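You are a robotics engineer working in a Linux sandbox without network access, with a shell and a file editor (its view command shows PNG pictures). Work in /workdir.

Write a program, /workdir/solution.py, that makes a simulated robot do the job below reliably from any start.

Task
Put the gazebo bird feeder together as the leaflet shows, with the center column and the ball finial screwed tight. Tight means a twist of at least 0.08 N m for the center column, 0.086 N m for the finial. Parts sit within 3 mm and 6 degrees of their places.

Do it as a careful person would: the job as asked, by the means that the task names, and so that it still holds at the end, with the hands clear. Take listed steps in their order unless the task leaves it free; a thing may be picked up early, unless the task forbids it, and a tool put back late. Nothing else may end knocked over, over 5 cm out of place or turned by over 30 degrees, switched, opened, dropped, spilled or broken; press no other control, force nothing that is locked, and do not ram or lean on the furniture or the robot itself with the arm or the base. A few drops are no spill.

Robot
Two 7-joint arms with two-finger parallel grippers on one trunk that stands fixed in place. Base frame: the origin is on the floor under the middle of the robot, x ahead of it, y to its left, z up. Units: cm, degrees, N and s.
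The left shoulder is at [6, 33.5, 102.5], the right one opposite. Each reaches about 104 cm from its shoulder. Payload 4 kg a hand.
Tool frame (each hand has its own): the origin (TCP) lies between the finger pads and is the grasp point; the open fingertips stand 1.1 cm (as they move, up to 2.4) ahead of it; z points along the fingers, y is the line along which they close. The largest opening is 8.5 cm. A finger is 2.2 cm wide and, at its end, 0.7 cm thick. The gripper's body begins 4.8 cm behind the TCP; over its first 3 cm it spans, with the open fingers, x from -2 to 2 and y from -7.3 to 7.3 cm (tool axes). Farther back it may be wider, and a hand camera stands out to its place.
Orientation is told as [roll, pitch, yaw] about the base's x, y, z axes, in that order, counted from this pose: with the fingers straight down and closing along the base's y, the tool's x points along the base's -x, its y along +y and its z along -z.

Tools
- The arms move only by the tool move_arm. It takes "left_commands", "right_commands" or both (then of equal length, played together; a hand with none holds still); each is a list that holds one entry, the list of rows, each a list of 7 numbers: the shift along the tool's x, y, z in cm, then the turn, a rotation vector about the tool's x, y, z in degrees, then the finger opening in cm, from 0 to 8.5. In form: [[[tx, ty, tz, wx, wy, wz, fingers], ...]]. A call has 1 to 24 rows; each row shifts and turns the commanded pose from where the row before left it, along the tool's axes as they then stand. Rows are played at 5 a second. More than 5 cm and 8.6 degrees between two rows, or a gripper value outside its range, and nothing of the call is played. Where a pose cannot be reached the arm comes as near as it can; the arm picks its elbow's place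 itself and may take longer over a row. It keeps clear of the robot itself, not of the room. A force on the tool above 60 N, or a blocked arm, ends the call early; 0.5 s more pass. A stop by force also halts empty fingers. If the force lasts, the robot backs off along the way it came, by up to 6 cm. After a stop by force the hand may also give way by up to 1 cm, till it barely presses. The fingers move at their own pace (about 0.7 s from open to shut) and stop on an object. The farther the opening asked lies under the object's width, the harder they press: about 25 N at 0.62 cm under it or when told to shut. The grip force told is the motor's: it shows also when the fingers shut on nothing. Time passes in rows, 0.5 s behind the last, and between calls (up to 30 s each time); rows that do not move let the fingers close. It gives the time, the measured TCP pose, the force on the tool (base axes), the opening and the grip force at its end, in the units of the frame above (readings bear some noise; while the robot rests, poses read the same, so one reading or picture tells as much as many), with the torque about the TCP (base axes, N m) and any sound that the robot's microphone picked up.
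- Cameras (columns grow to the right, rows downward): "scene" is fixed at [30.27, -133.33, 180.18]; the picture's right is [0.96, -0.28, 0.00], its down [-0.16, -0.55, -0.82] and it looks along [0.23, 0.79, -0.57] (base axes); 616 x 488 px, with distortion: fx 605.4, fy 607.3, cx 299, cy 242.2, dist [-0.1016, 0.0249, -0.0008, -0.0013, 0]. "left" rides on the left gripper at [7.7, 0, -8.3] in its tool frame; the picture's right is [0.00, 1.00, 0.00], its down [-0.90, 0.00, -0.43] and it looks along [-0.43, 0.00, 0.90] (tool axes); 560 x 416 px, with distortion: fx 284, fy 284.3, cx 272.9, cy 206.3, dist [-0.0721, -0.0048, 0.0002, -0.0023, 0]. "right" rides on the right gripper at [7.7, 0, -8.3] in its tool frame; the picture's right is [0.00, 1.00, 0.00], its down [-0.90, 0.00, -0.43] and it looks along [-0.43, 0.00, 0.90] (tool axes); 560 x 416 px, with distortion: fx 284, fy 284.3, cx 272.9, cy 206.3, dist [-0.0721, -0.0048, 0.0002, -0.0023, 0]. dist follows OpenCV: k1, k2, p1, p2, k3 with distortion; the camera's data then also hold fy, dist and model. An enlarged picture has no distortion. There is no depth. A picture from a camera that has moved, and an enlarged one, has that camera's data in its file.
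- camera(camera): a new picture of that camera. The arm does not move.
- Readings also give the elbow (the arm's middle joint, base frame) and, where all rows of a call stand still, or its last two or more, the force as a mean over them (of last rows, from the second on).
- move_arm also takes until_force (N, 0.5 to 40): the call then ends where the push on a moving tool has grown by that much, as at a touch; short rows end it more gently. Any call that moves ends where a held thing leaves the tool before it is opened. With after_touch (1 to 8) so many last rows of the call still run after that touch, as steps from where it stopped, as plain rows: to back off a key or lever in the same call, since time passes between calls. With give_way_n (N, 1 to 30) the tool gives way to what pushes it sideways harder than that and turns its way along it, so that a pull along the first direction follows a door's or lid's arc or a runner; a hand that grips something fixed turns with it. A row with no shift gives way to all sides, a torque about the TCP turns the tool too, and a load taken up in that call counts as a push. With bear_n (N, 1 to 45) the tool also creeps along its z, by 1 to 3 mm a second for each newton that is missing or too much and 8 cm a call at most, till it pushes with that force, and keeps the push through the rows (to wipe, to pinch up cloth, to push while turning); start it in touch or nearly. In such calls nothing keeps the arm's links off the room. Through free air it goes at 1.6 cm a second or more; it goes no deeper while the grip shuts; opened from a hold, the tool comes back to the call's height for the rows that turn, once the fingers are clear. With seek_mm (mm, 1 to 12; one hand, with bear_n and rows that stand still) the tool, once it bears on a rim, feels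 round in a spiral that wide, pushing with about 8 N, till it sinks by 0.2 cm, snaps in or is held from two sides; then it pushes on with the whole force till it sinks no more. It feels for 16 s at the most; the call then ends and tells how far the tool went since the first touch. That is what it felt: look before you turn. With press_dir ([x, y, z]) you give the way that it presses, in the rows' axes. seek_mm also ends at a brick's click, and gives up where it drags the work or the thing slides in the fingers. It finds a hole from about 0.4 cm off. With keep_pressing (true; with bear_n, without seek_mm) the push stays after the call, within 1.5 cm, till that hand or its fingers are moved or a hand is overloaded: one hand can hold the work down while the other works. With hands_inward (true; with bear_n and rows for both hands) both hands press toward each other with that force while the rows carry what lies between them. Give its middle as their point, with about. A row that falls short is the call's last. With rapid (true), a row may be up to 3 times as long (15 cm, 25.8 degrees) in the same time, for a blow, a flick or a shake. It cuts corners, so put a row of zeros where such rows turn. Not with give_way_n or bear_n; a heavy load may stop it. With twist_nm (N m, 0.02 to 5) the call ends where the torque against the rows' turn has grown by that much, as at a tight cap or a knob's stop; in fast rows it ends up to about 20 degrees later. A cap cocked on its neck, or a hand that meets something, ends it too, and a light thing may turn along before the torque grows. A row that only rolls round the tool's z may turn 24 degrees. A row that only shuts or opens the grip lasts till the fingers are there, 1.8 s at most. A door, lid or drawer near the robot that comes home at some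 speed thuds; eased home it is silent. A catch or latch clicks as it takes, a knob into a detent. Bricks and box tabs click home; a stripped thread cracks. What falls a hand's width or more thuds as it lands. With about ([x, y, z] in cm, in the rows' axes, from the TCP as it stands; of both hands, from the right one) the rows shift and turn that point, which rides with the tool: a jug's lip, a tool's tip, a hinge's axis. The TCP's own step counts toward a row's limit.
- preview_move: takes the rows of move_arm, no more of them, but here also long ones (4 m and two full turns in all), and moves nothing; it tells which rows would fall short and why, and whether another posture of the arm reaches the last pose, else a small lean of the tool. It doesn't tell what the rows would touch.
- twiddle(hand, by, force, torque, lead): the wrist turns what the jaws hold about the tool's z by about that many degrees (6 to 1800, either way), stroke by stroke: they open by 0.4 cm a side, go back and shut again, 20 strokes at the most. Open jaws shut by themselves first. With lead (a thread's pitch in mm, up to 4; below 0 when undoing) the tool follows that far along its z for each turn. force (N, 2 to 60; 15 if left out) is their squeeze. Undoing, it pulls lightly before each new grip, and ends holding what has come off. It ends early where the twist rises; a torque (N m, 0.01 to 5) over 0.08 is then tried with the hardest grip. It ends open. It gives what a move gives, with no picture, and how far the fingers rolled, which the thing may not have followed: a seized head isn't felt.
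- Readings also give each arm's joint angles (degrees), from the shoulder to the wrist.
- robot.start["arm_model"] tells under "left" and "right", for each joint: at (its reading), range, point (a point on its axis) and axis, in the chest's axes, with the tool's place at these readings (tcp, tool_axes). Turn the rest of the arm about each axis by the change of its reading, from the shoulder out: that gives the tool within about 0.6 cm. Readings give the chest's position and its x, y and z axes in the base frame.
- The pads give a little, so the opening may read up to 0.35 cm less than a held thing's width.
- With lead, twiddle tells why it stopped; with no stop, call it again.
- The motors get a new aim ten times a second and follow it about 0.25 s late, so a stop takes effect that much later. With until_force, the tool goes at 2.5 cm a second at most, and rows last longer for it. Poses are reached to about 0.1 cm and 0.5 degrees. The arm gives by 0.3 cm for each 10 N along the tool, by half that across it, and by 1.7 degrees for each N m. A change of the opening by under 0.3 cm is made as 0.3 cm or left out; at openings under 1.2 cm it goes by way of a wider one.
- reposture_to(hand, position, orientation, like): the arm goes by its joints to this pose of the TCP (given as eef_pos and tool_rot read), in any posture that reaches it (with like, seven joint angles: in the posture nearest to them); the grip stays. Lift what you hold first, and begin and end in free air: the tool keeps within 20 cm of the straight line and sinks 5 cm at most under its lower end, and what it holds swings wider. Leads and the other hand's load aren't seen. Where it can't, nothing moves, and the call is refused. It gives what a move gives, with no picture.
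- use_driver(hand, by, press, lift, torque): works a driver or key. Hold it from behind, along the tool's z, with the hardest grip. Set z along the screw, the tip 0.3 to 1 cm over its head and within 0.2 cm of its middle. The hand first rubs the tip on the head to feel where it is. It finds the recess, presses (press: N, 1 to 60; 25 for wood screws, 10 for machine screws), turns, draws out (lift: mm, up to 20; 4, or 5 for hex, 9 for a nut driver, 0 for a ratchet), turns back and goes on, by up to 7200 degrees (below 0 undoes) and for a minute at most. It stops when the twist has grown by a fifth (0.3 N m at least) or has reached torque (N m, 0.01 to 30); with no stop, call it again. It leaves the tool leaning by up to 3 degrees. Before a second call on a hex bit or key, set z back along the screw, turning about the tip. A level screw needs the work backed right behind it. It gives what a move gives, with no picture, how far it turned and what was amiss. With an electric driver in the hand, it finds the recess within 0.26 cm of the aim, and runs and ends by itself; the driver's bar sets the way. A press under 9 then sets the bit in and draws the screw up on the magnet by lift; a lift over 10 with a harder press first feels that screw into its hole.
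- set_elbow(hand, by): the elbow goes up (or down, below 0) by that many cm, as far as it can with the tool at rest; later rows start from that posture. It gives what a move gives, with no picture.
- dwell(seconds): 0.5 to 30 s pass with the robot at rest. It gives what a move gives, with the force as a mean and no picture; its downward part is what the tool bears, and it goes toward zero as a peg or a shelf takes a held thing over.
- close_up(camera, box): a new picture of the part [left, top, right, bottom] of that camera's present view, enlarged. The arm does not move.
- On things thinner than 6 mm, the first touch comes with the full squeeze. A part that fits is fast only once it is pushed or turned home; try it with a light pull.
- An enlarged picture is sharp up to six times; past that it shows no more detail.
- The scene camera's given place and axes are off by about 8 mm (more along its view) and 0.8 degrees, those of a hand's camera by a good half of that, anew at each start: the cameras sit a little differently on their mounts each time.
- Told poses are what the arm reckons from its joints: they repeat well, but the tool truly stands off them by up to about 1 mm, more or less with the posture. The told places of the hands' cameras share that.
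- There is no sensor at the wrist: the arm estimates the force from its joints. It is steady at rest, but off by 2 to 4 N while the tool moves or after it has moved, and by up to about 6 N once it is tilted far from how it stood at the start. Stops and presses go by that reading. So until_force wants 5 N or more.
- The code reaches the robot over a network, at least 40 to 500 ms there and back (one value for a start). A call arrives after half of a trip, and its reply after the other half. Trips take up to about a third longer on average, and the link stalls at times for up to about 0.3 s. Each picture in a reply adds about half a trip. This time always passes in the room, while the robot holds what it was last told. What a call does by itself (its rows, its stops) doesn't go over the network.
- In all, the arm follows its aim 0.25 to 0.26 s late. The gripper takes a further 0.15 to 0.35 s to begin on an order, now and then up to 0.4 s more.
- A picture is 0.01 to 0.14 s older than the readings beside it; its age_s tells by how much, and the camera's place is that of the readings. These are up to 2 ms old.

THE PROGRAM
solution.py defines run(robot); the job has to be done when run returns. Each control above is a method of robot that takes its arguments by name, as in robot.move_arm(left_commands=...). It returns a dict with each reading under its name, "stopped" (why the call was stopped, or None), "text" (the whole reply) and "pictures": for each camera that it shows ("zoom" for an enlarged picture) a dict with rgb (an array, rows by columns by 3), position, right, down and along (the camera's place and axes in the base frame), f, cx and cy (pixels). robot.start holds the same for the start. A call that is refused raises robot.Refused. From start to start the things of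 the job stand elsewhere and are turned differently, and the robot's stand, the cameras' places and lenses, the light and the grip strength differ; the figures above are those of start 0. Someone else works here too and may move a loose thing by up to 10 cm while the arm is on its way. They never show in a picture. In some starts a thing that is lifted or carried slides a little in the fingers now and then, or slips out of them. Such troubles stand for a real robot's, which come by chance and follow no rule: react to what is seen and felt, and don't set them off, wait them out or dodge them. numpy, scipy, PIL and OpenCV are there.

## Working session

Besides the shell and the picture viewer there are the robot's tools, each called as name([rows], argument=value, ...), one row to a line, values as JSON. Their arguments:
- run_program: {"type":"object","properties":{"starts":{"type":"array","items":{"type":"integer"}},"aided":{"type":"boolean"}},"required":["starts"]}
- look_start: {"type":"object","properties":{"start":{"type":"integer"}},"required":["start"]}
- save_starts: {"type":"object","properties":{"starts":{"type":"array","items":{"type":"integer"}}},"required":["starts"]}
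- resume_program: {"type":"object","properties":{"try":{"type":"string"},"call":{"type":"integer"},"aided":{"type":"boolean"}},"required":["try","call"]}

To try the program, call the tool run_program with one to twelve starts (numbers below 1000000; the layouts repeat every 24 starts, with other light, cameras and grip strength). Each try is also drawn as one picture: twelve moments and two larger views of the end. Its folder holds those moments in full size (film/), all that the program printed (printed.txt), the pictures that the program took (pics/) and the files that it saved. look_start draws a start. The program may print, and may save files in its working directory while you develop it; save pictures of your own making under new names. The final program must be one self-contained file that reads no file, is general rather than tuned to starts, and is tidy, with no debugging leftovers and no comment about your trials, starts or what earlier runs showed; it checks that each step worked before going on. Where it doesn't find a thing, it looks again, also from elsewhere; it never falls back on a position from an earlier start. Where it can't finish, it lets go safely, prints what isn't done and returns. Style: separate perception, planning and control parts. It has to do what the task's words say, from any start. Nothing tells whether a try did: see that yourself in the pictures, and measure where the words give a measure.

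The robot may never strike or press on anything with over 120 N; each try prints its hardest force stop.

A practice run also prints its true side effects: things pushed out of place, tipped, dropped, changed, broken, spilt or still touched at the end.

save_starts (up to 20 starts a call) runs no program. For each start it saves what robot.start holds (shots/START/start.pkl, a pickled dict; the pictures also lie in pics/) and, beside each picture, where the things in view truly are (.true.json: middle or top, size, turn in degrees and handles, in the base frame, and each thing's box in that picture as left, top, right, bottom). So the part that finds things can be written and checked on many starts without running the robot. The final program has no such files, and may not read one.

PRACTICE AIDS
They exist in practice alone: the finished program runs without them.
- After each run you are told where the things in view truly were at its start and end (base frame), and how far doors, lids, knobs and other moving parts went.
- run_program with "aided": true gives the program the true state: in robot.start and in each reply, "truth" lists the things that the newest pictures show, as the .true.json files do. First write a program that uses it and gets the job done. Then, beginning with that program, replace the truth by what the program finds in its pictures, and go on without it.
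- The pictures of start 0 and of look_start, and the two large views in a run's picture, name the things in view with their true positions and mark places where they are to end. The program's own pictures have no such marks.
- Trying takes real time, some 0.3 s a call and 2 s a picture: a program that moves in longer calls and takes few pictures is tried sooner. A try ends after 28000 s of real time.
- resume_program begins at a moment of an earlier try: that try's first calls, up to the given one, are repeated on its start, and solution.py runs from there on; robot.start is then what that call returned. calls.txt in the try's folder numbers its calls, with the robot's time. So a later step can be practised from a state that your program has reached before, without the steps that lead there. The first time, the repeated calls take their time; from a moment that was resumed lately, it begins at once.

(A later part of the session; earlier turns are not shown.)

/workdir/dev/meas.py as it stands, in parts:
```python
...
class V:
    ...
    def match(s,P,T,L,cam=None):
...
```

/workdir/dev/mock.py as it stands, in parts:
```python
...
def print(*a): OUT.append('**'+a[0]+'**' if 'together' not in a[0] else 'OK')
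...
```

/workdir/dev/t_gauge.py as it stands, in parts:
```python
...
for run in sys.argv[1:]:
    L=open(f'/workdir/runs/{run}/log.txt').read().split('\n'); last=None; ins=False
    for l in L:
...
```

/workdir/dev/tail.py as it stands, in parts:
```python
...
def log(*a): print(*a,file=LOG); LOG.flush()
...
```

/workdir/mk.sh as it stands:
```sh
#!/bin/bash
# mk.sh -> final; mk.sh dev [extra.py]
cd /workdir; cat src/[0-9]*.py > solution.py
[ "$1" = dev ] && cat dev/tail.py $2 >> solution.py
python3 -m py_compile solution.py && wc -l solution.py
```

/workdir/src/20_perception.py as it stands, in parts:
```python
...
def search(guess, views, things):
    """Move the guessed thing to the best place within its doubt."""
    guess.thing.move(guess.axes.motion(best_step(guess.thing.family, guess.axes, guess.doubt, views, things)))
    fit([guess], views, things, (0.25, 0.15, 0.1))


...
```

```bash
cd /workdir && cat src/40_control.py
```

```text
# ======================================================================================================
# Control
# ======================================================================================================

READING_ZERO = np.diag([-1.0, 1.0, -1.0])
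PICTURE_SIZE = np.array([560, 416])
LENS_FOCAL, LENS_CENTRE, LENS_BEND = 284.0, (272.9, 206.3), -0.072
WIDE_BOX = (30, 0, 530, 330)
SQUEEZE = 0.8


class Mishap(Exception):
    """Something did not go as planned, so that the robot has to look again before it goes on."""


class Rig:
    """The robot with its latest readings."""

    def __init__(self, robot):
        self.robot, self.reading = robot, dict(robot.start)
        self.mounts = {side: np.zeros(6) for side in SIDES}
        self.arms = {side: Arm(self, side) for side in SIDES}

    def call(self, control, **arguments):
        """Use one of the robot's controls. What the hands hold is taken to move with them."""
        before = [(arm, arm.tool) for arm in self.arms.values() if arm.load]
        try:
            reply = getattr(self.robot, control)(**arguments)
        except self.robot.Refused as refusal:
            raise Mishap(f"{control} was refused: {refusal}") from refusal
        self.reading.update(reply)
        for arm, tool in before:
            arm.load.move(arm.tool * tool.inverse())
        return reply


class Arm:
    """One arm with its gripper and camera."""

    def __init__(self, rig, side):
        self.rig, self.side = rig, side
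        self.opening = min(self.width, 8.5)
        self.load = self.grasp = None

    def reading(self, name):
        return np.array(self.rig.reading[f"{self.side}_{name}"], float)

    @property
    def other(self):
        return next(arm for arm in self.rig.arms.values() if arm is not self)

    @property
    def tool(self):
        axes = Rotation.from_euler("xyz", self.reading("tool_rot"), degrees=True).as_matrix() @ READING_ZERO
        return Frame(self.reading("eef_pos"), axes)

    @property
    def width(self):
        return float(self.reading("grip_width"))

    @property
    def hand(self):
        return Thing(hand_kind(round(min(self.width, 8.5), 1)), self.tool)

    @property
    def limbs(self):
        return limbs(self.side, self.tool, self.reading("elbow"))

    def look(self, points=None):
        """A view of the points, or a wide one. Gives None where they lie outside the camera's field."""
        frame = WIDE_BOX
        if points is not None:
            local = (self.tool * CAMERA_ON_TOOL).into(points)
            rays = local[:, :2] / np.maximum(local[:, 2:], 0.55 * length(local[:, :2])[:, None])
            pixels = rays * (1 + LENS_BEND * length(rays)[:, None] ** 2) * LENS_FOCAL + LENS_CENTRE
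            pixels = pixels[((pixels > 0) & (pixels < PICTURE_SIZE)).all(1)]
            if len(pixels) < 10:
                return None
            middle, half = (pixels.min(0) + pixels.max(0)) / 2, np.maximum(np.ptp(pixels, axis=0) / 2 + 8, 36)
            frame = (*np.maximum(middle - half, 0), *np.minimum(middle + half, PICTURE_SIZE))
        reply = self.rig.call("close_up", camera=self.side, box=[int(edge) for edge in frame])
        return View(reply["pictures"]["zoom"], self.side, self.rig.mounts, [self.hand, self.other.hand])

    def play(self, tools, **stops):
        """Move as from the first of the tool placements through the others. Gives why it was stopped, or None."""
        steps = tools[:-1].inverse() * tools[1:]
        rows = np.c_[steps.p, turn_of(steps.R), np.full(len(steps), self.opening)]
        for chunk in np.array_split(rows, -(-len(rows) // 24)):
            reply = self.rig.call("move_arm", **{f"{self.side}_commands": [chunk.tolist()]}, **stops)
            self.check_load()
            if reply["stopped"]:
                return reply["stopped"]
        return None

    def check_load(self):
        if self.load and self.width < self.grasp.width - 0.45:
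            name, self.load = self.load.kind.name, None
            raise Mishap(f"the {name} slipped out of the fingers")

    def glide(self, goal, pace=3.5, **stops):
        """Move straight to the goal, at most pace cm a row, starting and ending gently."""
        start = self.tool
        rows = max(length(goal.p - start.p) / pace, length(turn_of(goal.R @ start.R.T)) / min(8.0, 4 * pace))
        ramp = [] if stops or rows < 1 else [0.3, 0.7]
        shares = np.cumsum([0.0] + ramp + [1.0] * int(np.ceil(max(rows - len(ramp), 0.1))) + ramp[::-1])
        return self.play(between(start, goal, shares / shares[-1]), **stops)

    def feel(self, goal, force=10, pace=0.5):
        """Move straight to the goal until something resists. Tells whether the hand got there."""
        self.glide(goal, pace, until_force=force)
        return length(self.tool.p - goal.p) < 0.35

    def travel(self, goal, things):
        """Go to the goal by a way that is clear of the things and of the other hand."""
        things = [thing for thing in things if thing is not self.load] + [self.other.hand]
        for _ in range(3):
            if effort(self.tool, goal) < 1.0:
                return
            bodies = [(hand_kind(round(min(max(self.width, self.opening), 8.5), 1)).shape, Frame())]
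            if self.load:
                bodies.append((self.load.kind.shape, self.tool.inverse() * self.load.frame))
            route = plan_route(self.side, self.tool, goal, bodies, things, self.other.limbs)
            if route is None:
                raise Mishap(f"the {self.side} hand has no clear way")
            for corner in route:
                if self.glide(corner):
                    raise Mishap(f"the {self.side} hand was stopped on its way")
                if effort(self.tool, corner) > 1.5:
                    self.rise()
                    self.reposture(self.tool)
                    break
        if effort(self.tool, goal) > 1.5:
            raise Mishap(f"the {self.side} hand fell short")

    def rise(self):
        """Go straight up, above everything on the table if the arm reaches that high."""
        tools = self.tool.shifted(along(UP, np.arange(parked(self.side).p[2] - self.tool.p[2], 0, -2)))
        tools = tools[posture(self.side, tools)[1] < 70]
        if len(tools):
            self.glide(tools[0], 2.0)

    def reposture(self, goal):
        angles = Rotation.from_matrix(goal.R @ READING_ZERO).as_euler("xyz", degrees=True)
        self.rig.call("reposture_to", hand=self.side, position=goal.p.tolist(), orientation=angles.tolist(),
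                      like=posture(self.side, goal)[0].tolist())

    def raise_elbow(self):
        if abs(self.reading("joint angles")[2]) > 20:
            self.rig.call("set_elbow", hand=self.side, by=30)

    def park(self, things):
        self.travel(parked(self.side), things)
        if not self.load:
            self.set_fingers(8.5)
        self.raise_elbow()
        if abs(self.reading("joint angles") - posture(self.side, self.tool)[0]).max() > 45:
            self.reposture(parked(self.side))

    def set_fingers(self, opening):
        if opening != self.opening or abs(self.width - opening) > 0.3:
            self.opening = opening
            self.play(spin(np.zeros(2)))

    def close_in(self, goal, grasp):
        """Bring the open fingers around a part, the last bit in short moves that make up for the arm's lag."""
        self.grasp = grasp
        for short in (2.5, 0.6, 0):
            station = goal * Frame(UP * -short)
            if not (self.feel(station) or self.feel(station)):
                raise Mishap(f"the {self.side} hand's fingers met something")

    def grip(self):
        """Close on a part and tell whether it is there, as wide as it should be."""
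        width = self.grasp.width
        self.set_fingers(round(width - SQUEEZE, 2) if width > 2 else 0.0)
        return -0.45 < self.width - width < 0.3

    def let_go(self):
        self.load = None
        self.set_fingers(self.grasp.opening)

    def leave(self):
        """Let go, and draw the hand back along its fingers."""
        self.let_go()
        self.glide(self.tool * STAND_OFF, 1.2)
        self.grasp = None

    def wind(self, axis, hold, sweep, strokes):
        """Turn what stands between the fingers clockwise about the upright axis, stroke by stroke, bearing down on it."""
        forth = axis * spin(np.linspace(0, -sweep, int(sweep / 7.5) + 1)) * hold
        for _ in range(strokes):
            self.play(Frame.join([self.tool, forth[::-1]]))
            if length(self.tool.p - forth[0].p) > 0.2:
                self.glide(forth[0])
            ready = effort(self.tool, forth[0]) < 1.5 and self.grip()
            if not ready or self.play(Frame.join([forth[0], forth[1:].shifted(UP * -0.2)])):
                raise Mishap("a stroke of the screwing failed")
            self.let_go()
```

```bash
cd /workdir && cat src/00_head.py src/10_kit.py
```

```text
"""Assembles the gazebo bird feeder: column, seed tube, railings, posts, eave ring, roof, finial.

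The file has six parts: geometry, the kit's shapes, perception, planning, control, and the job.
Lengths are in cm, angles in degrees, forces in N, all in the robot's base frame unless told otherwise.
"""
import contextlib
import functools
import itertools
from dataclasses import dataclass

import cv2
import numpy as np
from scipy.sparse.csgraph import dijkstra
from scipy.spatial import ConvexHull
from scipy.spatial.transform import Rotation

# ======================================================================================================
# Geometry
# ======================================================================================================

X_AXIS, Y_AXIS, UP = np.eye(3)
FINGERS_DOWN = np.diag([1.0, -1.0, -1.0])
DICE = np.random.default_rng(0)


def length(v):
    return np.linalg.norm(v, axis=-1)


def unit(v):
    return v / np.maximum(length(v), 1e-12)[..., None]


def heading(degrees):
    """Level unit vector(s) at that angle from the x axis."""
    a = np.radians(degrees)
    return np.stack([np.cos(a), np.sin(a), np.zeros_like(a)], -1)


def bearing(v):
    return np.degrees(np.arctan2(v[..., 1], v[..., 0]))


def arccos(x):
    return np.degrees(np.arccos(np.clip(x, -1, 1)))


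def wrap(angle, period=360.0):
    return (angle + period / 2) % period - period / 2


def along(axis, amounts):
    return np.multiply.outer(amounts, axis)


def turn(rotvec):
    """Rotation matrices of rotation vectors given in degrees."""
    rotvec = np.array(rotvec, float)
    return Rotation.from_rotvec(rotvec.reshape(-1, 3), degrees=True).as_matrix().reshape(rotvec.shape + (3,))


def turn_of(matrix):
    return Rotation.from_matrix(np.array(matrix)).as_rotvec(degrees=True)


class Frame:
    """A rigid placement, or an array of them: origin p, and axes as the columns of R."""

    def __init__(self, p=(0, 0, 0), R=np.eye(3)):
        p, R = np.asarray(p, float), np.asarray(R, float)
        count = np.broadcast_shapes(p.shape[:-1], R.shape[:-2])
        self.p, self.R = np.broadcast_to(p, count + (3,)), np.broadcast_to(R, count + (3, 3))

    @staticmethod
    def upright(p, yaw=0.0):
        return Frame(p, turn(along(UP, yaw)))

    @staticmethod
    def step(six):
        """The placement reached by a shift and a rotation vector."""
        return Frame(six[..., :3], turn(six[..., 3:]))

    @staticmethod
    def join(frames):
        return Frame(np.concatenate([f.p.reshape(-1, 3) for f in frames]),
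                     np.concatenate([f.R.reshape(-1, 3, 3) for f in frames]))

    def __len__(self):
        return len(self.p)

    def __getitem__(self, index):
        return Frame(self.p[index], self.R[index])

    def __mul__(self, other):
        return Frame(self.p + (self.R @ other.p[..., None])[..., 0], self.R @ other.R)

    def inverse(self):
        return Frame(R=self.R.swapaxes(-1, -2)) * Frame(-self.p)

    def out(self, points):
        """Rows of points, given in this frame, in the outer frame."""
        return points @ self.R.swapaxes(-1, -2) + self.p[..., None, :]

    def into(self, points):
        return (points - self.p[..., None, :]) @ self.R

    def shifted(self, shift):
        return Frame(self.p + shift, self.R)

    def motion(self, six):
        """The motion of the outer frame's points that a step in this frame's axes makes."""
        return self * Frame.step(six) * self.inverse()

    @property
    def z(self):
        return self.R[..., 2]

    @property
    def yaw(self):
        return bearing(self.R[..., 0])


def spin(degrees):
    return Frame(R=turn(along(UP, degrees)))


def tool_frame(p, azimuth, tilt=0.0, roll=0.0):
    """Tool placement with the camera on the azimuth's side and the fingers tilted toward that side."""
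    return Frame(p, turn(along(UP, azimuth)) @ turn(along(X_AXIS, roll)) @ turn(along(-Y_AXIS, tilt)) @ FINGERS_DOWN)


class Shape:
    """A body made of convex pieces, with the edges and outlines that a camera can see of it."""

    EDGE_SPACING = 0.5

    def __init__(self):
        self.pieces = []
        self.corners = np.zeros((0, 3))
        self.creases = np.zeros((0, 2, 3))
        self.rounds = np.zeros((0, 3))
        self.balls = []

    def solid(self, corners):
        self.pieces.append(ConvexHull(corners))
        self.corners = np.vstack([self.corners, corners])
        return self

    def line(self, a, b):
        count = max(1, int(length(b - a) / self.EDGE_SPACING))
        points = a + along(b - a, (np.arange(count) + 0.5) / count)
        self.creases = np.vstack([self.creases, [(p, unit(b - a)) for p in points]])
        return self

    def loop(self, corners):
        for a, b in zip(corners, np.roll(corners, 1, 0)):
            self.line(a, b)
        return self

    def circle(self, centre, radius):
        angles = np.linspace(0, 360, max(8, int(2 * np.pi * radius / self.EDGE_SPACING)), endpoint=False)
        self.creases = np.vstack([self.creases, np.stack([centre + radius * heading(angles), heading(angles + 90)], 1)])
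        return self

    def prism(self, bottom, top):
        for a, b in zip(bottom, top):
            self.line(a, b)
        return self.loop(bottom).loop(top).solid(np.vstack([bottom, top]))

    def cone(self, r0, z0, r1, z1):
        count = max(2, int((z1 - z0) / self.EDGE_SPACING * 1.5))
        t = (np.arange(count) + 0.5) / count
        rounds = np.stack([r0 + (r1 - r0) * t, z0 + (z1 - z0) * t, np.full(count, (r1 - r0) / (z1 - z0))], 1)
        self.rounds = np.vstack([self.rounds, rounds])
        return self.solid(np.vstack([polygon(r0, z0, 12), polygon(r1, z1, 12)]))

    def ball(self, radius, z):
        self.balls.append((radius, z))
        latitudes = np.radians([-67, -22, 22, 67])
        return self.solid(np.vstack([polygon(radius * np.cos(a), z + radius * np.sin(a), 8) for a in latitudes]))

    def planes(self):
        """The pieces' face equations as one array: face, piece, coefficient."""
        faces = [np.unique(piece.equations.round(4), axis=0) for piece in self.pieces]
        most = max(map(len, faces))
        return np.stack([np.resize(f, (most, 4)) for f in faces], 1).astype(np.float32)

    def skin(self):
        """Points all over the surface, about 1 cm apart."""
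        points = [self.corners, self.creases[:, 0]]
        for piece in self.pieces:
            for triangle in piece.points[piece.simplices]:
                n = int(length(triangle - np.roll(triangle, 1, 0)).max() / 0.7) + 1
                shares = [(i, j, n - i - j) for i in range(n + 1) for j in range(n + 1 - i)]
                points.append(np.array(shares) / n @ triangle)
        points = np.vstack(points)
        return points[np.unique((points / 0.9).round(), axis=0, return_index=True)[1]]

    def over_faces(self, points):
        return self.planes[..., :3] @ points.reshape(-1, 3).T.astype(np.float32) + self.planes[..., 3:]

    def distance(self, points):
        """How far the points lie outside, at least; below 0 inside."""
        return self.over_faces(points).max(0).min(0).reshape(points.shape[:-1])

    def hides(self, eye, points, margin):
        """Whether the body, grown by the margin, lies between the eye and each point."""
        a, b = self.over_faces(points) - margin, self.over_faces(eye) - margin
        crossing = a / np.where(a == b, 1e-9, a - b)
        enter = np.where(a > 0, np.where(b > 0, 2, crossing), 0).max(0)
        leave = np.where(b > 0, crossing, 1).min(0)
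        return (enter < np.minimum(leave, 1)).any(0)

    def outline(self, eyes):
        """Points and directions of the edges, and of the round parts' outlines as each of the eyes sees them."""
        eyes = eyes.reshape(-1, 1, 3)
        points, tangents = ([np.broadcast_to(c, (len(eyes),) + c.shape)] for c in self.creases.swapaxes(0, 1))
        r, z, slope = self.rounds.T
        grazing = (r + slope * (eyes[..., 2] - z)) / np.maximum(length(eyes[..., :2]), 1e-6)
        for side in (1, -1):
            outward = heading(bearing(eyes) + side * arccos(grazing))
            points.append(outward * np.where(abs(grazing) < 1, r, 0)[..., None] + along(UP, z))
            tangents.append(unit(outward * slope[:, None] + UP))
        for radius, height in self.balls:
            sight = eyes - UP * height
            u = unit(np.cross(sight, (0.6, 0.64, 0.48)))
            ring = heading(np.arange(0, 360, 12.0))
            outward = ring[:, :1] * u + ring[:, 1:2] * np.cross(unit(sight), u)
            near = (radius / length(sight))[..., None]
            points.append(UP * height + radius * (near * unit(sight) + np.sqrt(1 - near ** 2) * outward))
            tangents.append(np.cross(unit(sight), outward))
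        return np.concatenate(points, 1), np.concatenate(tangents, 1)


def polygon(radius, z, sides=6):
    return radius * heading(np.arange(sides) * 360 / sides) + UP * z


def rectangle(x0, x1, y0, y1, z):
    return np.array([(x0, y0, z), (x1, y0, z), (x1, y1, z), (x0, y1, z)], float)


def box(x0, x1, y0, y1, z0, z1):
    return rectangle(x0, x1, y0, y1, z0), rectangle(x0, x1, y0, y1, z1)


# ======================================================================================================
# The kit's shapes. A part's origin is the middle of its foot; a hexagon has a corner on its x axis.
# ======================================================================================================

TABLE = 74.0
SIX_WAYS = np.arange(0.0, 360.0, 60.0)
FLOOR = 1.2
POST_SEATS = Frame(polygon(7.2, FLOOR))
RAILING_SEATS = Frame.upright(6.235 * heading(SIX_WAYS + 30) + UP * FLOOR, SIX_WAYS + 120)


def base_shape():
    shape = Shape().prism(polygon(10, 0), polygon(10, FLOOR)).prism(polygon(9.4, FLOOR), polygon(9.4, 2.6))
    for hole, slot in zip(polygon(7.2, 2.6), RAILING_SEATS):
        shape.circle(hole, 0.85).loop(slot.out(rectangle(-2.36, 2.36, -0.51, 0.51, 2.6 - FLOOR)))
    return shape.circle(UP * 2.6, 2.89)


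def column_shape():
    shape = Shape().cone(0.8, 0, 0.8, 18.8).cone(0.8, 18.8, 0.5, 19.3).cone(0.3, 19.3, 0.3, 20.7)
    for z, radius in ((0, 0.8), (18.8, 0.8), (19.3, 0.5), (19.3, 0.3), (20.75, 0.23)):
        shape.circle(UP * z, radius)
    return shape


def tube_shape():
    return Shape().cone(2.8, 0, 2.8, 9.6).circle(UP * 0, 2.8).circle(UP * 9.6, 2.8).circle(UP * 9.6, 2.5)


def post_shape():
    shape = Shape().cone(0.8, 0, 0.8, 9.6).cone(0.45, 9.6, 0.45, 10.3).cone(0.45, 10.3, 0.2, 10.8)
    return shape.circle(UP * 0, 0.8).circle(UP * 9.6, 0.8)


def ring_shape():
    shape = Shape()
    rims = np.array([polygon(radius, z) for radius in (8.8, 5.6) for z in (0, 1.4)])
    for rim in rims:
        shape.loop(rim)
    for i, hole in enumerate(polygon(7.2, 1.4)):
        shape.solid(rims[:, [i - 1, i]].reshape(-1, 3)).circle(hole, 0.59)
    return shape


def roof_shape():
    shape = Shape().prism(polygon(10.8, 1.1), polygon(2.2, 7.4)).prism(polygon(2.2, 7.4), polygon(2.2, 9.4))
    shape.solid(np.vstack([polygon(10.7, 0.8), polygon(10.7, 1.1)])).solid(np.vstack([polygon(5.5, 0), polygon(5.5, 0.8)]))
    return shape.loop(polygon(1.0, 9.4))


def finial_shape():
    return Shape().cone(1.8, 0, 1.8, 0.4).cone(1.8, 0.4, 1.05, 1.35).cone(1.05, 1.35, 1.05, 1.8).ball(1.6, 3.1) \
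        .circle(UP * 0, 1.8).circle(UP * 0.4, 1.8)


def lying(height, dip=0.0):
    """Placement over the table of a part on its side, with its top end dipping by that angle."""
    return Frame(UP * height, turn(X_AXIS * (90 + dip)))


@dataclass(eq=False)
class Kind:
    """A sort of thing: its looks, the turn about z that leaves it alike (0: any), and the ways it can rest."""
    name: str
    shape: Shape
    colour: str
    period: float
    rests: tuple = (Frame(),)
    contents: tuple = ()


BASE = Kind("base", base_shape(), "white", 60)
COLUMN = Kind("center column", column_shape(), "brown", 0, (lying(0.8),))
TUBE = Kind("seed tube", tube_shape(), "glass", 0, (Frame(), lying(2.8)))
RAILING = Kind("railing", Shape().prism(*box(-2.3, 2.3, -0.45, 0.45, 0, 5.4)), "green", 180, (lying(0.45), Frame()))
POST = Kind("post", post_shape(), "white", 0, (lying(0.8), Frame()))
RING = Kind("eave ring", ring_shape(), "white", 60)
ROOF = Kind("roof", roof_shape(), "wood", 60)
FINIAL = Kind("finial", finial_shape(), "white", 0, (lying(1.83, 4.2), Frame()))
RAILING_RACK = Kind("railing rack", Shape().prism(*box(-9.7, 9.7, -4.1, 4.1, 0, 2.35)), "wood", 180, contents=tuple(
    (RAILING, Frame((x, y, 0.6))) for x in (-6.2, 0, 6.2) for y in (-2.2, 2.2)))
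POST_RACK = Kind("post rack", Shape().prism(*box(-11.2, 6.85, -4.3, 4.3, 0, 2.3)), "wood", 360, contents=(
    (COLUMN, Frame((-8.95, 2.1, 0.6))), *((POST, Frame((x, y, 0.6))) for x in (-4.4, 0, 4.4) for y in (-2.1, 2.1))))


def centred(kind, rest):
    """The resting placement, shifted so that the thing's middle lies over the origin."""
    return rest.shifted(-rest.out(kind.shape.skin).mean(0) * (1, 1, 0))


def rest_yaws(kind, rest, step):
    """The turns on the table in which a thing resting so looks different."""
    return np.arange(0, max(kind.period, 1) if rest.z[2] > 0.9 else 360, step)


def fingertip(opening):
    """How far the fingertips stand ahead of the TCP."""
    return np.interp(opening, (0, 3, 5.6, 8.5), (2.4, 2.3, 1.95, 1.1))


@functools.lru_cache(maxsize=None)
def hand_kind(opening):
    """The gripper with its camera and the wrist, in the tool frame."""
    tip, gap = fingertip(opening), opening / 2
    shape = Shape().cone(4.6, -36, 4.6, -20).cone(4.0, -20, 3.8, -9.7)
    shape.solid(np.vstack([rectangle(-1.6, 1.6, -1.7, 1.7, -4.8), rectangle(-1.6, 1.6, -5, 5, -9.7)]))
    blocks = [(-5.5, -3, -1.7, 1.7, -11.7, -7.8), (6.3, 10.1, -1.7, 1.7, -11.3, -7.8), (3, 7, -1, 1, -12.2, -9.5),
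              (3.6, 8.7, -4.7, 4.7, -17, -13.3)]
    linkage = np.array([(1.2, gap, tip - 3.6), (1.2, gap + 1.35, tip - 3.6), (1.4, gap + 3.05, tip - 4.4),
                        (1.5, 6.5 + 0.16 * gap, tip - 9), (1.5, 6, tip - 10.3), (1.95, 0.7 * gap + 1, tip - 5.6),
                        (1.95, 1, -8.5)])
    for side in (1, -1):
        blocks += [(-1.1, 1.1, side * gap, side * (gap + 0.75), tip - 0.6, tip),
                   (-1.1, 1.1, side * gap, side * (gap + 1.35), tip - 3.6, tip - 0.6)]
        shape.solid(np.vstack([linkage * (1, side, 1), linkage * (-1, side, 1)]))
    for block in blocks:
        shape.solid(np.vstack(box(*block)))
    return Kind("hand", shape, "black", 360)


class Thing:
    """A thing in the room. Those that sit in it are its riders and move with it."""

    def __init__(self, kind, frame):
        self.kind, self.frame = kind, frame
        self.riders = [Thing(content, frame * seat) for content, seat in kind.contents]

    @property
    def family(self):
        return [self] + self.riders

    @property
    def skin(self):
        return self.frame.out(self.kind.shape.skin)

    @property
    def middle(self):
        skin = self.skin
        return (skin.min(0) + skin.max(0)) / 2

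    def move(self, motion):
        motion = Frame(motion.p, turn(turn_of(motion.R)))  # keeps rounding errors from building up
        for thing in self.family:
            thing.frame = motion * thing.frame

    def move_to(self, frame):
        self.move(frame * self.frame.inverse())


def families(things):
    return [member for thing in things for member in thing.family]
```

```bash
cd /workdir && cat dev/tail.py && cat /tmp/fb.py && cat dev/common.py && ls runs | tail -30
```

```text
# ---- dev hooks ----
import pickle, time, traceback
np.set_printoptions(precision=2,suppress=True,linewidth=220)
LOG=open('log.txt','w'); DEV={'n':0,'truth':[],'t0':time.time(),'views':[]}
TRUE={'base':'feeder base','eave ring':'eave ring','roof':'shingle roof','seed tube':'seed tube','post':'gazebo post','railing':'gazebo railing'}
def log(*a): print(*a,file=LOG); LOG.flush()
def ang(f):
    a,r,p=Rotation.from_matrix(f.R@FINGERS_DOWN).as_euler('ZXY',degrees=True); return f'{a:.0f}/{-p:.1f}/{r:.1f}'
def err(t):
    c=[x for x in DEV['truth'] if x['name']==TRUE.get(t.kind.name)]
    if not c: return ''
    m=t.frame.p+t.frame.z*t.kind.shape.corners[:,2].max()/2
    x=min(c,key=lambda x:length(np.array(x['centre'])-m)); return f"ERR {m-x['centre']} yaw {wrap(t.frame.yaw-x['yaw'],t.kind.period) if t.kind.period else 0:.1f} truetilt {x['tilt']}"
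def desc(t): return f'{t.kind.name} {t.frame.p} yaw {t.frame.yaw:.1f} lean {np.degrees(t.frame.z[:2]).round(1)}'
def pack(t): return (t.kind.name,np.array(t.frame.p),np.array(t.frame.R),[pack(r) for r in t.riders])
_call=Rig.call
def call(self,control,**k):
    r=_call(self,control,**k); DEV['n']+=1
    side=k.get('hand') or k.get('camera') or ('left' if 'left_commands' in k else 'right')
    if control=='close_up':
        if r.get('truth'):
            names={t['name'] for t in r['truth']}; DEV['truth']=(DEV['truth'] if DEV.get('last')=='close_up' else [])+r['truth']
        p=dict(r['pictures']['zoom']); p['rgb']=cv2.imencode('.png',p['rgb'])[1]
        pickle.dump(dict(pic=p,side=side,reading={a:b for a,b in self.reading.items() if a.startswith(('left_','right_'))},mounts=dict(self.mounts),truth=r.get('truth'),world=[pack(t) for t in DEV['job'].loose]),open('v%04d.pkl'%DEV['n'],'wb'))
        log(DEV['n'],'   look',side[0],r['pictures']['zoom']['f'])
    else:
        a=self.arms[side]; extra=[x[:60] for x in r if not x.startswith(('left_','right_','chest')) and x not in('text','truth','pictures','time','stopped') and 'joints allow' not in x and not x.startswith('stopped')]; extra=[(x,str(r.get(x))[:80]) for x in extra]
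        rows=k.get(side+'_commands')
        log(DEV['n'],'  ',side[0],f'{len(rows[0])}r' if rows else control,a.tool.p,ang(a.tool),'F',a.reading('contact_force').round(0),'Tz',a.reading('wrist_torque')[2],'g',a.width,round(float(a.reading('grip_force'))),'q',a.reading('joint angles').round().astype(int),'t',r.get('time'),(r['stopped'] or '')[:110].replace('the force on the tool changed by as much as was asked','FORCE').split('; the comm')[0],extra or '')
    DEV['last']=control
    return r
Rig.call=call
_track=track
def track(guesses,views,things):
    before=[g[0].thing.frame for g in guesses]; out=_track(guesses,views,things)
    for g,b in zip(guesses,before):
        t=g[0].thing; log('  track',desc(t),'moved',t.frame.p-b.p,turn_of(t.frame.R@b.R.T).round(1),'sup',[('%.2f/%d'%support(t.family,[v],things)) for v in views],err(t))
    return out
def traced(cls,name):
    f=getattr(cls,name)
    def g(self,*a,**k):
        txt=[]
        for x in a:
            if isinstance(x,Transfer): txt.append(f'{x.side} {desc(x.part)} pick {ang(x.pick)} place {x.place.p} {ang(x.place)} cost {x.cost:.1f}')
            if isinstance(x,Step): txt.append(x.kind.name)
            if isinstance(x,Thing): txt.append(desc(x))
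        if name=='fit_part': txt.append(self.step.kind.name)
        log('#',name,*txt,'| call',DEV['n'],'real %.0f'%(time.time()-DEV['t0']))
        if name in('fit_part','screw','make_room','recover'):
            pickle.dump(dict(world=[pack(t) for t in self.loose],missing=[pack(t) for t in self.missing],part=next((i for i,t in enumerate(families(self.loose+self.missing)) if t is self.part),None),origin=self.origin is not None and (np.array(self.origin.p),np.array(self.origin.R)),setbacks=self.setbacks,arms={s:(a.opening,a.load is not None,next(((k.name,i) for k,gs in GRASPS.items() for i,x in enumerate(gs) if x is a.grasp),None)) for s,a in self.arms.items()},mounts=self.arms['left'].rig.mounts,steps=[next(i for i,s in enumerate(STEPS) if s is x) for x in self.steps]),open('s%04d.pkl'%DEV['n'],'wb'))
        out=f(self,*a,**k)
        if name=='inspect': o=self.seat.inverse()*self.part.frame; log('  INSPECT',self.part.kind.name,o.p.round(3).tolist(),turn_of(o.R).round(1))
        return out
    setattr(cls,name,g)
for n in ('survey','make_room','take','insert','screw','fit_part','set_aside','put_down','recover','take_stock','inspect'):
    if hasattr(Job,n): traced(Job,n)
_mi=Mishap.__init__
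def mi(self,*a):
    _mi(self,*a); log('!!! MISHAP',*a,'| call',DEV['n']); k=('m',len(DEV['job'].steps)); DEV[k]=DEV.get(k,0)+1
    if DEV[k]>3: raise RuntimeError('dev abort')
_seated=Job.seated
def seated(self):
    out=_seated(self)
    if any(a.load for a in self.arms.values()): o=self.seat.inverse()*self.part.frame; log('  TRY',self.part.kind.name,o.p,wrap(o.yaw,60).round(1),np.degrees(o.z[:2]).round(1),out)
    return out
Job.seated=seated
Mishap.__init__=mi
def restore(job,state):
    K={k.name:k for k in (BASE,COLUMN,TUBE,RAILING,POST,RING,ROOF,FINIAL,RAILING_RACK,POST_RACK)}
    def un(x):
        t=Thing(K[x[0]],Frame(x[1],x[2])); t.riders=[un(r) for r in x[3]]; return t
    job.loose=[un(x) for x in state['world']]; job.arms['left'].rig.mounts.update(state['mounts']); job.steps=[STEPS[i] for i in state['steps']]
    job.missing=[un(x) for x in state['missing']]; every=families(job.loose+job.missing); job.base=next(t for t in every if t.kind is BASE)
    job.part=None if state['part'] is None else every[state['part']]; job.origin=Frame(*state['origin']) if state['origin'] else None; job.setbacks=state['setbacks']
    for s,(o,l,g) in state['arms'].items():
        a=job.arms[s]; a.opening=o; a.load=job.part if l else None; a.grasp=g and GRASPS[K[g[0]]][g[1]]
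_find=find
def find(thing,views,things):
    out=_find(thing,views,things); log('  find',desc(thing),out,err(thing)); return out
_confirm=confirm
def confirm(thing,views,things):
    out=_confirm(thing,views,things); log('  confirm',desc(thing),'%.2f/%d'%out,err(thing)); return out
RESUME=None
def run(robot):
    job=DEV['job']=Job(robot)
    try:
        if RESUME: RESUME(job)
        else: job.run()
    except Exception:
        log(traceback.format_exc()); print(traceback.format_exc()[-400:])
    log('end real %.0f'%(time.time()-DEV['t0']))
exec(open('/workdir/dev/common.py').read())
fs=[f for f in sorted(glob.glob('/workdir/runs/021_start7/v*.pkl')) if int(f[-8:-4])>693][:12]
V=[load_view(f) for f in fs]; W=V[0][1]; views=[v for v,_ in V]
for v in views: v.mounts=views[0].mounts
base=next(t for t in W if t.kind is BASE); others=[t for t in W if t.kind not in(BASE,FINIAL)]
yaws=rest_yaws(BASE,Frame(),7.5); c=colour_scores(base,spin(yaws),views[:6],families(others)); G=TABLE_GRID.reshape(-1,3)
i=length(G[:,:2]-(66.8,6.1)).argmin(); print(c[:,i],c.max(),G[c.max(0).argmax()])
ims=[cv2.resize(np.clip(v.rgb,0,255).astype(np.uint8),(320,236)) for v in views]
Image.fromarray(np.vstack([np.hstack(ims[i:i+3]) for i in range(0,12,3)])).save('/workdir/m1.png')
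import os; os.environ['OMP_NUM_THREADS']='1'; os.environ['OPENBLAS_NUM_THREADS']='1'
import glob,pickle,time,sys
for fn in sorted(glob.glob('/workdir/src/[0-8]*.py')): exec(compile(open(fn).read(),fn,'exec'))
from PIL import Image
np.set_printoptions(precision=2,suppress=True,linewidth=200)
def hands_of(r):
    return [Thing(hand_kind(round(min(8.5,r[s+'_grip_width']),1)),Frame(r[s+'_eef_pos'],Rotation.from_euler('xyz',r[s+'_tool_rot'],degrees=True).as_matrix()@np.diag([-1.,1,-1]))) for s in('left','right')]
def overlay(views,members,things,out='/workdir/m1.png',cols=3,scale=1):
    ims=[]
    for v in views:
        P,T=v.edges_of(members,things); im=cv2.resize(np.clip(v.rgb,0,255).astype(np.uint8),None,fx=scale,fy=scale,interpolation=cv2.INTER_CUBIC)
        if len(P):
            _,off,st,noise=v.nearest_edges(P,T,0.1); ok=(abs(off)<2.2*noise)&(st>.15)&(v.edginess(P,T,.1)>.1)
            for u,o in zip((v.project(P)[0]+.5)*scale-.5,ok): cv2.circle(im,(int(u[0]*16),int(u[1]*16)),10,(0,255,255) if o else (255,0,0),-1,cv2.LINE_AA,4)
        ims.append(Image.fromarray(im))
    W=max(m.width for m in ims);H=max(m.height for m in ims); cols=min(cols,len(ims))
    o=Image.new('RGB',(W*cols,H*((len(ims)+cols-1)//cols)))
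    for i,m in enumerate(ims): o.paste(m,((i%cols)*W,(i//cols)*H))
    o.save(out)
TRUE={'base':'feeder base','eave ring':'eave ring','roof':'shingle roof','seed tube':'seed tube','post':'gazebo post','railing':'gazebo railing'}
def err(t,truth):
    c=[x for x in truth if x['name']==TRUE.get(t.kind.name)]
    if not c: return None
    x=min(c,key=lambda x:length(np.array(x['centre'])-t.middle)); return np.r_[(t.frame.p-x['centre'])[:2],wrap(t.frame.yaw-x['yaw'],t.kind.period) if t.kind.period else 0]
KINDS={k.name:k for k in (BASE,COLUMN,TUBE,RAILING,POST,RING,ROOF,FINIAL,RAILING_RACK,POST_RACK)}
def unpack(x):
    t=Thing(KINDS[x[0]],Frame(x[1],x[2])); t.riders=[unpack(r) for r in x[3]]; return t
def load_view(fn,mounts=None):
    d=pickle.load(open(fn,'rb')); p=dict(d['pic']); p['rgb']=cv2.imdecode(p['rgb'],-1)
    v=View(p,d['side'],mounts or d['mounts'],hands_of(d['reading'])); v.data=d
    return v,[unpack(x) for x in d['world']]
010_start0
011_start9
012_start0
012_start11
012_start3
012_start6
013_start0
013_start3
014_start0
014_start3
015_start0
016_start0
016_start3
017_start3
018_start3
019_start3
020_start1
020_start2
020_start4
020_start5
020_start6
020_start9
021_start0
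021_start10
021_start11
021_start25
021_start29
021_start3
021_start7
021_start8
```

```bash
cd /workdir && cat dev/mock.py && cat dev/st.py && cat dev/ed.py
```

```text
# kinematic mock of the whole job on random layouts: python3 dev/mock.py seed...
exec(open('/workdir/dev/common.py').read())
def layout(rng):
    dy=rng.uniform(-13,13); dx=rng.uniform(-2,3); W=[]
    for k,x,y,yaw in ((BASE,74,2,None),(RING,77,-33,None),(ROOF,78,35,None),(RAILING_RACK,57.5,-20,-90),(POST_RACK,57,23,-90),(TUBE,75,-15,None),(FINIAL,56,1,None)):
        for n in range(500):
            j=1+n/12
            f=Frame.upright((x+dx+rng.uniform(-5,5)*j*(0.6 if yaw else 1),y+dy+rng.uniform(-5,5)*j,74),rng.uniform(0,360) if yaw is None else yaw+rng.uniform(-22,22))*k.rests[0]
            t=Thing(k,f)
            if t.skin[:,0].min()>49 and t.skin[:,0].max()<98 and (not W or clearance(k.shape,f[None],skins(families(W)))[0]>2.0): break
        W.append(t)
    return W
def rd(side,f): return {side+'_eef_pos':f.p,side+'_tool_rot':Rotation.from_matrix(f.R@READING_ZERO).as_euler('xyz',degrees=True),side+'_elbow':limbs(side,f)[6],side+'_joint angles':posture(side,f)[0]}
class Robot:
    class Refused(Exception): pass
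    def __init__(s):
        s.t={x:parked(x) for x in SIDES}; s.start={}; s.rows=0
        for x in SIDES: s.start.update(rd(x,s.t[x])); s.start[x+'_grip_width']=8.5
    def move_arm(s,**k):
        side='left' if 'left_commands' in k else 'right'; rows=np.array(k[side+'_commands'][0]); s.rows+=len(rows)+4
        assert length(rows[:,:3]).max()<5 and length(rows[:,3:6]).max()<8.6 and len(rows)<=24
        for r in rows:
            n=s.t[side]*Frame.step(r[:6])
            if posture(side,n)[1]>73.3: OUT.append('(stretch)'); break
            s.t[side]=n
        a=JOB.arms[side]; w=max(rows[-1,6],a.grasp.width if a.grasp else 0)
        return {**rd(side,s.t[side]),side+'_grip_width':w,'stopped':None}
    def reposture_to(s,**k): return {'stopped':None}
    def set_elbow(s,**k): return {'stopped':None}
Arm.look=lambda *a:None
track=search=fit=lambda *a,**k:None
support=confirm=lambda *a:(1,100)
def wind(self,axis,hold,sweep,strokes):
    j=JOB; h=j.part.frame.p[2]-j.seat.p[2]
    j.base.move_to(Frame.upright(j.base.frame.p+np.r_[RNG.normal(0,.4,2),0],j.base.frame.yaw+RNG.uniform(-30,30))); j.part.move_to(j.seat)
    if OUT[-1][:2]!='sw': OUT.append(f'sw{sweep:.0f}')
Arm.wind=wind
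def wrapm(name,txt):
    f=getattr(Job,name)
    def g(self,*a): OUT.append(txt(self,*a)); return f(self,*a)
    setattr(Job,name,g)
wrapm('take',lambda s,t:f'{t.part.kind.name.split()[-1][:3]}-{t.side[0]}{t.cost:.0f}')
wrapm('make_room',lambda s:'[ROOM]' if len(s.steps)<17 else '')
wrapm('set_aside',lambda s,*a:'[aside]')
wrapm('put_down',lambda s,*a:'[PUTDOWN]')
_print=print
def print(*a): OUT.append('**'+a[0]+'**' if 'together' not in a[0] else 'OK')
def setup(seed):
    global JOB,OUT,RNG
    RNG=np.random.default_rng(seed); OUT=['']; JOB=j=Job(Robot()); j.loose=layout(RNG); j.missing=[]; j.base=j.loose[0]; j.survey=lambda:None; return j
if __name__=='__main__':
  for seed in map(int,sys.argv[1:]):
    j=setup(seed); t0=time.time(); b=j.base.frame.p[:2].round()
    j.run(); _print(seed,b,j.base.frame.p[:2].round(),' '.join(OUT),f'{time.time()-t0:.0f}s',flush=True)
# st.py state.pkl extra.py : dev build with a saved job state
import sys,subprocess,pickle
open('/tmp/extra_full.py','w').write('STATE=pickle.loads(%r)\n'%open(sys.argv[1],'rb').read()+(open(sys.argv[2]).read() if len(sys.argv)>2 else 'def RESUME(job):\n    restore(job,STATE); job.assemble()\n'))
subprocess.run(['/workdir/mk.sh','dev','/tmp/extra_full.py'])
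def edit(p,*pairs):
    p='/workdir/'+p; s=open(p).read()
    for a,b in pairs:
        assert s.count(a)==1,(p,a,s.count(a)); s=s.replace(a,b)
    open(p,'w').write(s)
```

```bash
cd /workdir && grep -n "INSPECT finial\|INSPECT center\|# screw" runs/021_start*/log.txt | awk -F: '{print $1,$3}' | sed 's/runs\/021_//; s/\/log.txt//; s/INSPECT//' | awk '{ if ($2=="#") printf "\n%s ",$1; else { for(i=2;i<=NF;i++) if ($i ~ /\]$/) {printf "%s ",$i; break} } }'; echo; grep -n "MISHAP" runs/021_start7/log.txt | head -2; L=$(grep -n "MISHAP" runs/021_start7/log.txt | head -1 | cut -d: -f1); sed -n "$((L-30)),$((L))p" runs/021_start7/log.txt | cut -c1-170
```

```text
start0 0.473] 0.152] 0.018] 0.027] 0.007] -0.016] 
start0 0.576] 0.342] 0.129] 0.012] -0.054] -0.054] -0.034] -0.021] 
start10 0.517] 0.221] 0.091] 0.104] 0.113] 
start10 0.592] 0.383] 0.173] 0.082] -0.001] -0.022] -0.004] 0.012] 0.016] 
start11 0.47] 0.193] 0.073] 0.053] 0.03] 0.054] 
start11 0.595] 0.356] 0.229] 0.136] -0.035] -0.015] -0.02] -0.02] 
start25 0.552] 0.256] 0.098] 0.112] 0.04] 
start25 0.578] 0.386] 0.202] 0.104] 0.0] -0.023] -0.0] 0.013] 
start29 0.501] 0.214] 0.095] 0.088] 0.098] 0.073] 
start29 0.57] 0.421] 0.24] 0.147] 0.047] 0.09] 0.02] 0.041] 
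start3 0.544] 0.227] 0.028] 0.081] 0.07] 0.092] 
start3 0.544] 0.363] 0.169] 0.078] 0.014] -0.007] -0.023] -0.065] 
start7 0.558] 0.262] 0.086] 0.106] 0.104] 
start7 0.595] 0.369] 0.173] 0.085] -0.037] -0.027] 
start8 0.495] 0.221] 0.062] 0.042] 0.053] 
start8 0.559] 0.346] 0.188] 0.067] -0.028] 
958:!!! MISHAP a stroke of the screwing failed | call 693
1018:!!! MISHAP the base is nowhere to be seen | call 738
667    l 19r [65.33  8.48 98.45] 45/29.9/0.2 F [-1.  0.  2.] Tz -0.1 g 4.8 0 q [ 57  50  50  60  -9  70 -66] t 1342.3  
668    l 1r [65.43  8.4  98.59] 45/29.9/0.1 F [ 3. -2.  3.] Tz 0.03 g 3.07 17 q [ 57  50  50  60  -9  70 -66] t 1344.2  
669    l 18r [65.31  8.96 98.64] -90/30.1/-0.1 F [-5.  0.  6.] Tz 0.14 g 2.76 17 q [  0  46 -19  58 -17  71  82] t 1348.8  
670    l 1r [65.14  8.76 98.81] -90/30.2/-0.3 F [-0.  2.  1.] Tz 0.11 g 4.84 0 q [  0  46 -19  59 -17  71  82] t 1351.1  
671    l 19r [65.87  9.24 98.18] 45/30.7/-0.2 F [-2.  4.  3.] Tz -0.09 g 4.93 2 q [ 57  50  51  61  -9  68 -66] t 1355.5  
672    l 1r [65.56  8.55 98.37] 45/29.9/0.2 F [-1.  4.  2.] Tz -0.17 g 4.87 1 q [ 57  50  50  60  -9  70 -66] t 1356.3  
673    l 1r [65.35  8.63 98.77] 45/30.0/0.3 F [-4.  2.  8.] Tz 0.12 g 3.07 18 q [ 57  50  50  60  -9  71 -66] t 1358.2  
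674    l 18r [65.71  9.09 98.07] -90/30.1/-0.3 F [-0.  2.  0.] Tz 0.19 g 3.01 16 q [  0  47 -19  57 -16  72  82] t 1362.3  
675    l 1r [65.71  9.08 98.08] -90/30.1/-0.3 F [1. 2. 0.] Tz 0.01 g 4.8 0 q [  0  47 -19  57 -17  72  82] t 1363.5  
676    l 8r [ 65.82  12.55 104.21] -90/30.1/-0.3 F [1. 1. 1.] Tz 0.06 g 4.8 0 q [ -3  45 -19  50 -16  82  81] t 1365.7  
# inspect | call 676 real 1790
677    look l 538.4
678    look r 785.4
  track base [65.63  8.57 74.09] yaw 48.9 lean [ 0.  -0.1] moved [-0.1  -0.28 -0.01] [ 0.   0.  -2.8] sup ['0.99/241', '0.84/849'] ERR [-0.07  0.07  0.09] yaw -0.1 trueti
  INSPECT finial [-0.016, 0.003, -0.027] [-0.3 -0.  -0. ]
679    l 9r [ 65.54  10.12 100.56] -90/30.1/0.0 F [1. 2. 1.] Tz -0.05 g 4.8 0 q [ -1  45 -19  56 -16  75  82] t 1369.2  
680    l 4r [65.7   9.21 98.96] -90/30.1/0.0 F [0. 2. 2.] Tz 0.07 g 4.8 0 q [  0  46 -19  57 -16  72  82] t 1370.6  
681    l 2r [65.64  8.94 98.49] -90/30.1/0.1 F [1. 2. 2.] Tz -0.01 g 4.8 0 q [  0  46 -19  58 -16  71  82] t 1371.6  
682    l 19r [65.35  8.28 98.52] 45/30.4/0.2 F [ 0. -0.  2.] Tz -0.01 g 4.8 0 q [ 57  50  50  60  -8  70 -67] t 1376.0  
683    l 1r [65.41  8.22 98.51] 45/30.2/0.3 F [ 2. -1.  2.] Tz -0.02 g 3.01 18 q [ 57  50  50  60  -8  70 -66] t 1377.8  
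684    l 18r [65.59  9.   98.3 ] -90/29.6/0.0 F [-0.  3.  2.] Tz 0.07 g 3.07 18 q [  0  46 -19  58 -16  71  82] t 1382.7  
685    l 1r [65.59  8.91 98.28] -90/29.6/0.0 F [1. 1. 1.] Tz -0.04 g 4.84 0 q [  0  46 -19  58 -16  71  82] t 1384.9  
686    l 19r [65.35  8.29 98.59] 45/30.1/-0.1 F [-0. -1.  2.] Tz -0.06 g 4.84 0 q [ 57  50  49  60  -8  70 -67] t 1389.3  
687    l 1r [65.35  8.21 98.55] 45/30.1/0.0 F [ 3. -1.  0.] Tz -0.05 g 3.07 18 q [ 57  50  49  60  -8  70 -67] t 1391.6  
688    l 18r [65.42  9.09 98.3 ] -90/29.9/-0.2 F [-2.  2.  0.] Tz 0.08 g 3.04 17 q [ -1  46 -20  58 -16  71  82] t 1395.8  
689    l 1r [65.54  8.98 98.34] -90/29.9/-0.2 F [ 0.  1. -0.] Tz 0.16 g 4.8 0 q [ -1  46 -20  58 -16  71  82] t 1397.0  
690    l 19r [65.26  8.53 98.58] 45/30.1/-0.5 F [-0.  3.  2.] Tz -0.04 g 4.87 1 q [ 57  49  49  61  -8  69 -68] t 1401.4  
691    l 1r [65.39  8.31 98.56] 45/30.2/0.3 F [-1.  4.  2.] Tz -0.09 g 4.87 2 q [ 56  50  49  59  -7  71 -68] t 1402.1  
692    l 1r [65.46  8.3  98.67] 45/30.2/0.3 F [-2.  2.  4.] Tz 0.04 g 3.04 18 q [ 56  50  49  59  -7  71 -67] t 1404.1  
693    l 18r [65.71  9.04 98.09] -83/29.9/-0.3 F [ 1.  4. -0.] Tz 0.21 g 2.29 1 q [  0  44 -18  63 -17  65  76] t 1408.7 stopped in row 18 (left hand): the held thing lef
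!!! MISHAP a stroke of the screwing failed | call 693
```

```bash
cd /workdir && for s in 0 3 7 8 10 11 25 29; do echo -n "$s: "; python3 - <<EOF
import re,collections,numpy as np
d=collections.defaultdict(list); cur=''
for l in open('runs/021_start$s/log.txt'):
    m=re.match(r'# fit_part (.*) \|',l)
    if m: cur=m.group(1)
    m=re.search(r' g ([\d.]+) (\d+) ',l)
    if m and int(m.group(2))>8: d[cur].append((float(m.group(1)),int(m.group(2))))
print({k[:6]:tuple(np.median(v,0).round(2)) for k,v in d.items()})
EOF
done 2>&1 | sed 's/np.float64//g'; L=$(grep -n "MISHAP" runs/021_start8/log.txt | head -1 | cut -d: -f1); sed -n "$((L-14)),$((L))p" runs/021_start8/log.txt | cut -c1-150
```

```text
0: {'': ((3.07), (22.0)), 'center': ((1.55), (25.0)), 'seed t': ((5.55), (24.0)), 'railin': ((0.89), (25.0)), 'post': ((1.59), (25.0)), 'eave r': ((2.77), (25.0)), 'roof': ((3.81), (24.0)), 'finial': ((3.03), (19.0))}
3: {'': ((3.07), (29.0)), 'center': ((1.6), (37.0)), 'seed t': ((5.57), (36.0)), 'railin': ((0.88), (37.0)), 'post': ((1.6), (37.0)), 'eave r': ((2.75), (36.0)), 'roof': ((3.81), (36.0)), 'finial': ((3.04), (25.0))}
7: {'': ((5.49), (24.0)), 'center': ((1.61), (30.0)), 'seed t': ((5.55), (23.5)), 'railin': ((0.87), (30.0)), 'post': ((1.61), (30.0)), 'eave r': ((2.76), (29.0)), 'roof': ((3.81), (29.0)), 'finial': ((3.04), (18.0))}
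8: {'': ((3.08), (19.0)), 'center': ((1.56), (31.0)), 'seed t': ((5.57), (30.0)), 'railin': ((0.88), (31.0)), 'post': ((1.61), (31.0)), 'eave r': ((2.75), (30.0)), 'roof': ((3.81), (31.0)), 'finial': ((2.99), (18.0))}
10: {'': ((5.52), (24.5)), 'center': ((1.61), (41.0)), 'seed t': ((5.57), (24.0)), 'railin': ((0.87), (41.0)), 'post': ((1.61), (41.0)), 'eave r': ((2.76), (32.0)), 'roof': ((3.8), (36.0)), 'finial': ((3.04), (23.0))}
11: {'': ((3.08), (32.0)), 'center': ((1.6), (37.0)), 'seed t': ((5.55), (36.0)), 'railin': ((0.88), (37.0)), 'post': ((1.55), (37.0)), 'eave r': ((2.75), (36.0)), 'roof': ((3.8), (36.0)), 'finial': ((3.05), (29.0))}
25: {'': ((3.08), (23.0)), 'center': ((1.57), (39.0)), 'seed t': ((5.56), (30.0)), 'railin': ((0.88), (39.0)), 'post': ((1.57), (39.0)), 'eave r': ((2.76), (38.0)), 'roof': ((3.81), (38.0)), 'finial': ((3.08), (23.0))}
29: {'': ((3.08), (37.0)), 'center': ((1.6), (39.0)), 'seed t': ((5.57), (38.0)), 'railin': ((0.87), (39.0)), 'post': ((1.6), (39.0)), 'eave r': ((2.75), (38.0)), 'roof': ((3.8), (38.5)), 'finial': ((3.04), (34.0))}
33    l 10r [55.56 59.06 80.92] -60/74.8/0.3 F [ 0. -4. -2.] Tz 0.41 g 3.08 19 q [-74  86 -46  59 -20  79 123] t 132.3  
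34    l set_elbow [55.55 59.03 80.95] -60/75.1/0.2 F [ 0. -4. -3.] Tz 0.36 g 3.08 18 q [-61  78  -9  60 -53  91 140] t 134.8  [('left hand out of reac
35    l 13r [55.46 59.   77.58] -60/75.0/0.0 F [-0. -4.  4.] Tz 0.23 g 3.08 18 q [-60  82  -9  57 -52  91 141] t 138.4  
36    l 1r [55.45 59.   77.58] -60/75.1/0.0 F [ 1. -4. -1.] Tz 0.26 g 4.84 0 q [-60  82 -10  57 -52  91 141] t 140.3  
37    l 8r [52.03 64.86 79.12] -60/74.5/-0.0 F [ 1. -5. -2.] Tz 0.4 g 4.84 0 q [-65  83  -8  48 -50  99 136] t 142.9  
# take left base [68.95 10.36 74.04] yaw 32.7 lean [ 0. -0.] pick -87/-0.0/-0.0 place [57.76 10.71 77.39] -72/-0.0/0.0 cost 0.0 | call 37 real 207
38    l 12r [ 46.47  45.81 104.05] -66/33.5/0.3 F [ 0. -3. -1.] Tz 0.19 g 6.84 0 q [-42  21  -2  92 -32  79 115] t 147.2  
39    l 15r [63.57 10.   84.49] -87/0.4/-0.1 F [ 2.  2. -1.] Tz 0.09 g 6.84 0 q [22 52  1 62 -1 66 66] t 151.2  
40    look l 356.2
  track base [68.92 10.34 74.02] yaw 32.7 lean [-0. -0.] moved [-0.03 -0.02 -0.02] [ 0. -0.  0.] sup ['0.99/407'] ERR [ 0.02 -0.06  0.02] yaw -0.3 tru
41    l 10r [63.5  10.12 79.9 ] -87/-0.1/-0.1 F [ 2. -1. -0.] Tz 0.04 g 6.84 0 q [22 55  1 64 -1 61 66] t 155.0  
42    l 4r [63.51 10.12 77.95] -87/-0.1/-0.1 F [ 3. -1. -0.] Tz 0.0 g 6.84 0 q [22 57  0 65  0 58 66] t 156.7  
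43    l 2r [63.42 10.03 77.44] -87/-0.1/-0.1 F [ 1. -1. -0.] Tz 0.15 g 6.84 0 q [22 57  0 65  0 58 66] t 158.1  
44    l 1r [63.43 10.04 77.4 ] -87/0.3/0.2 F [ 3. -1. -2.] Tz 0.2 g 4.84 0 q [22 57  0 66 -1 57 66] t 159.7  
!!! MISHAP the fingers did not close on the base | call 44
```

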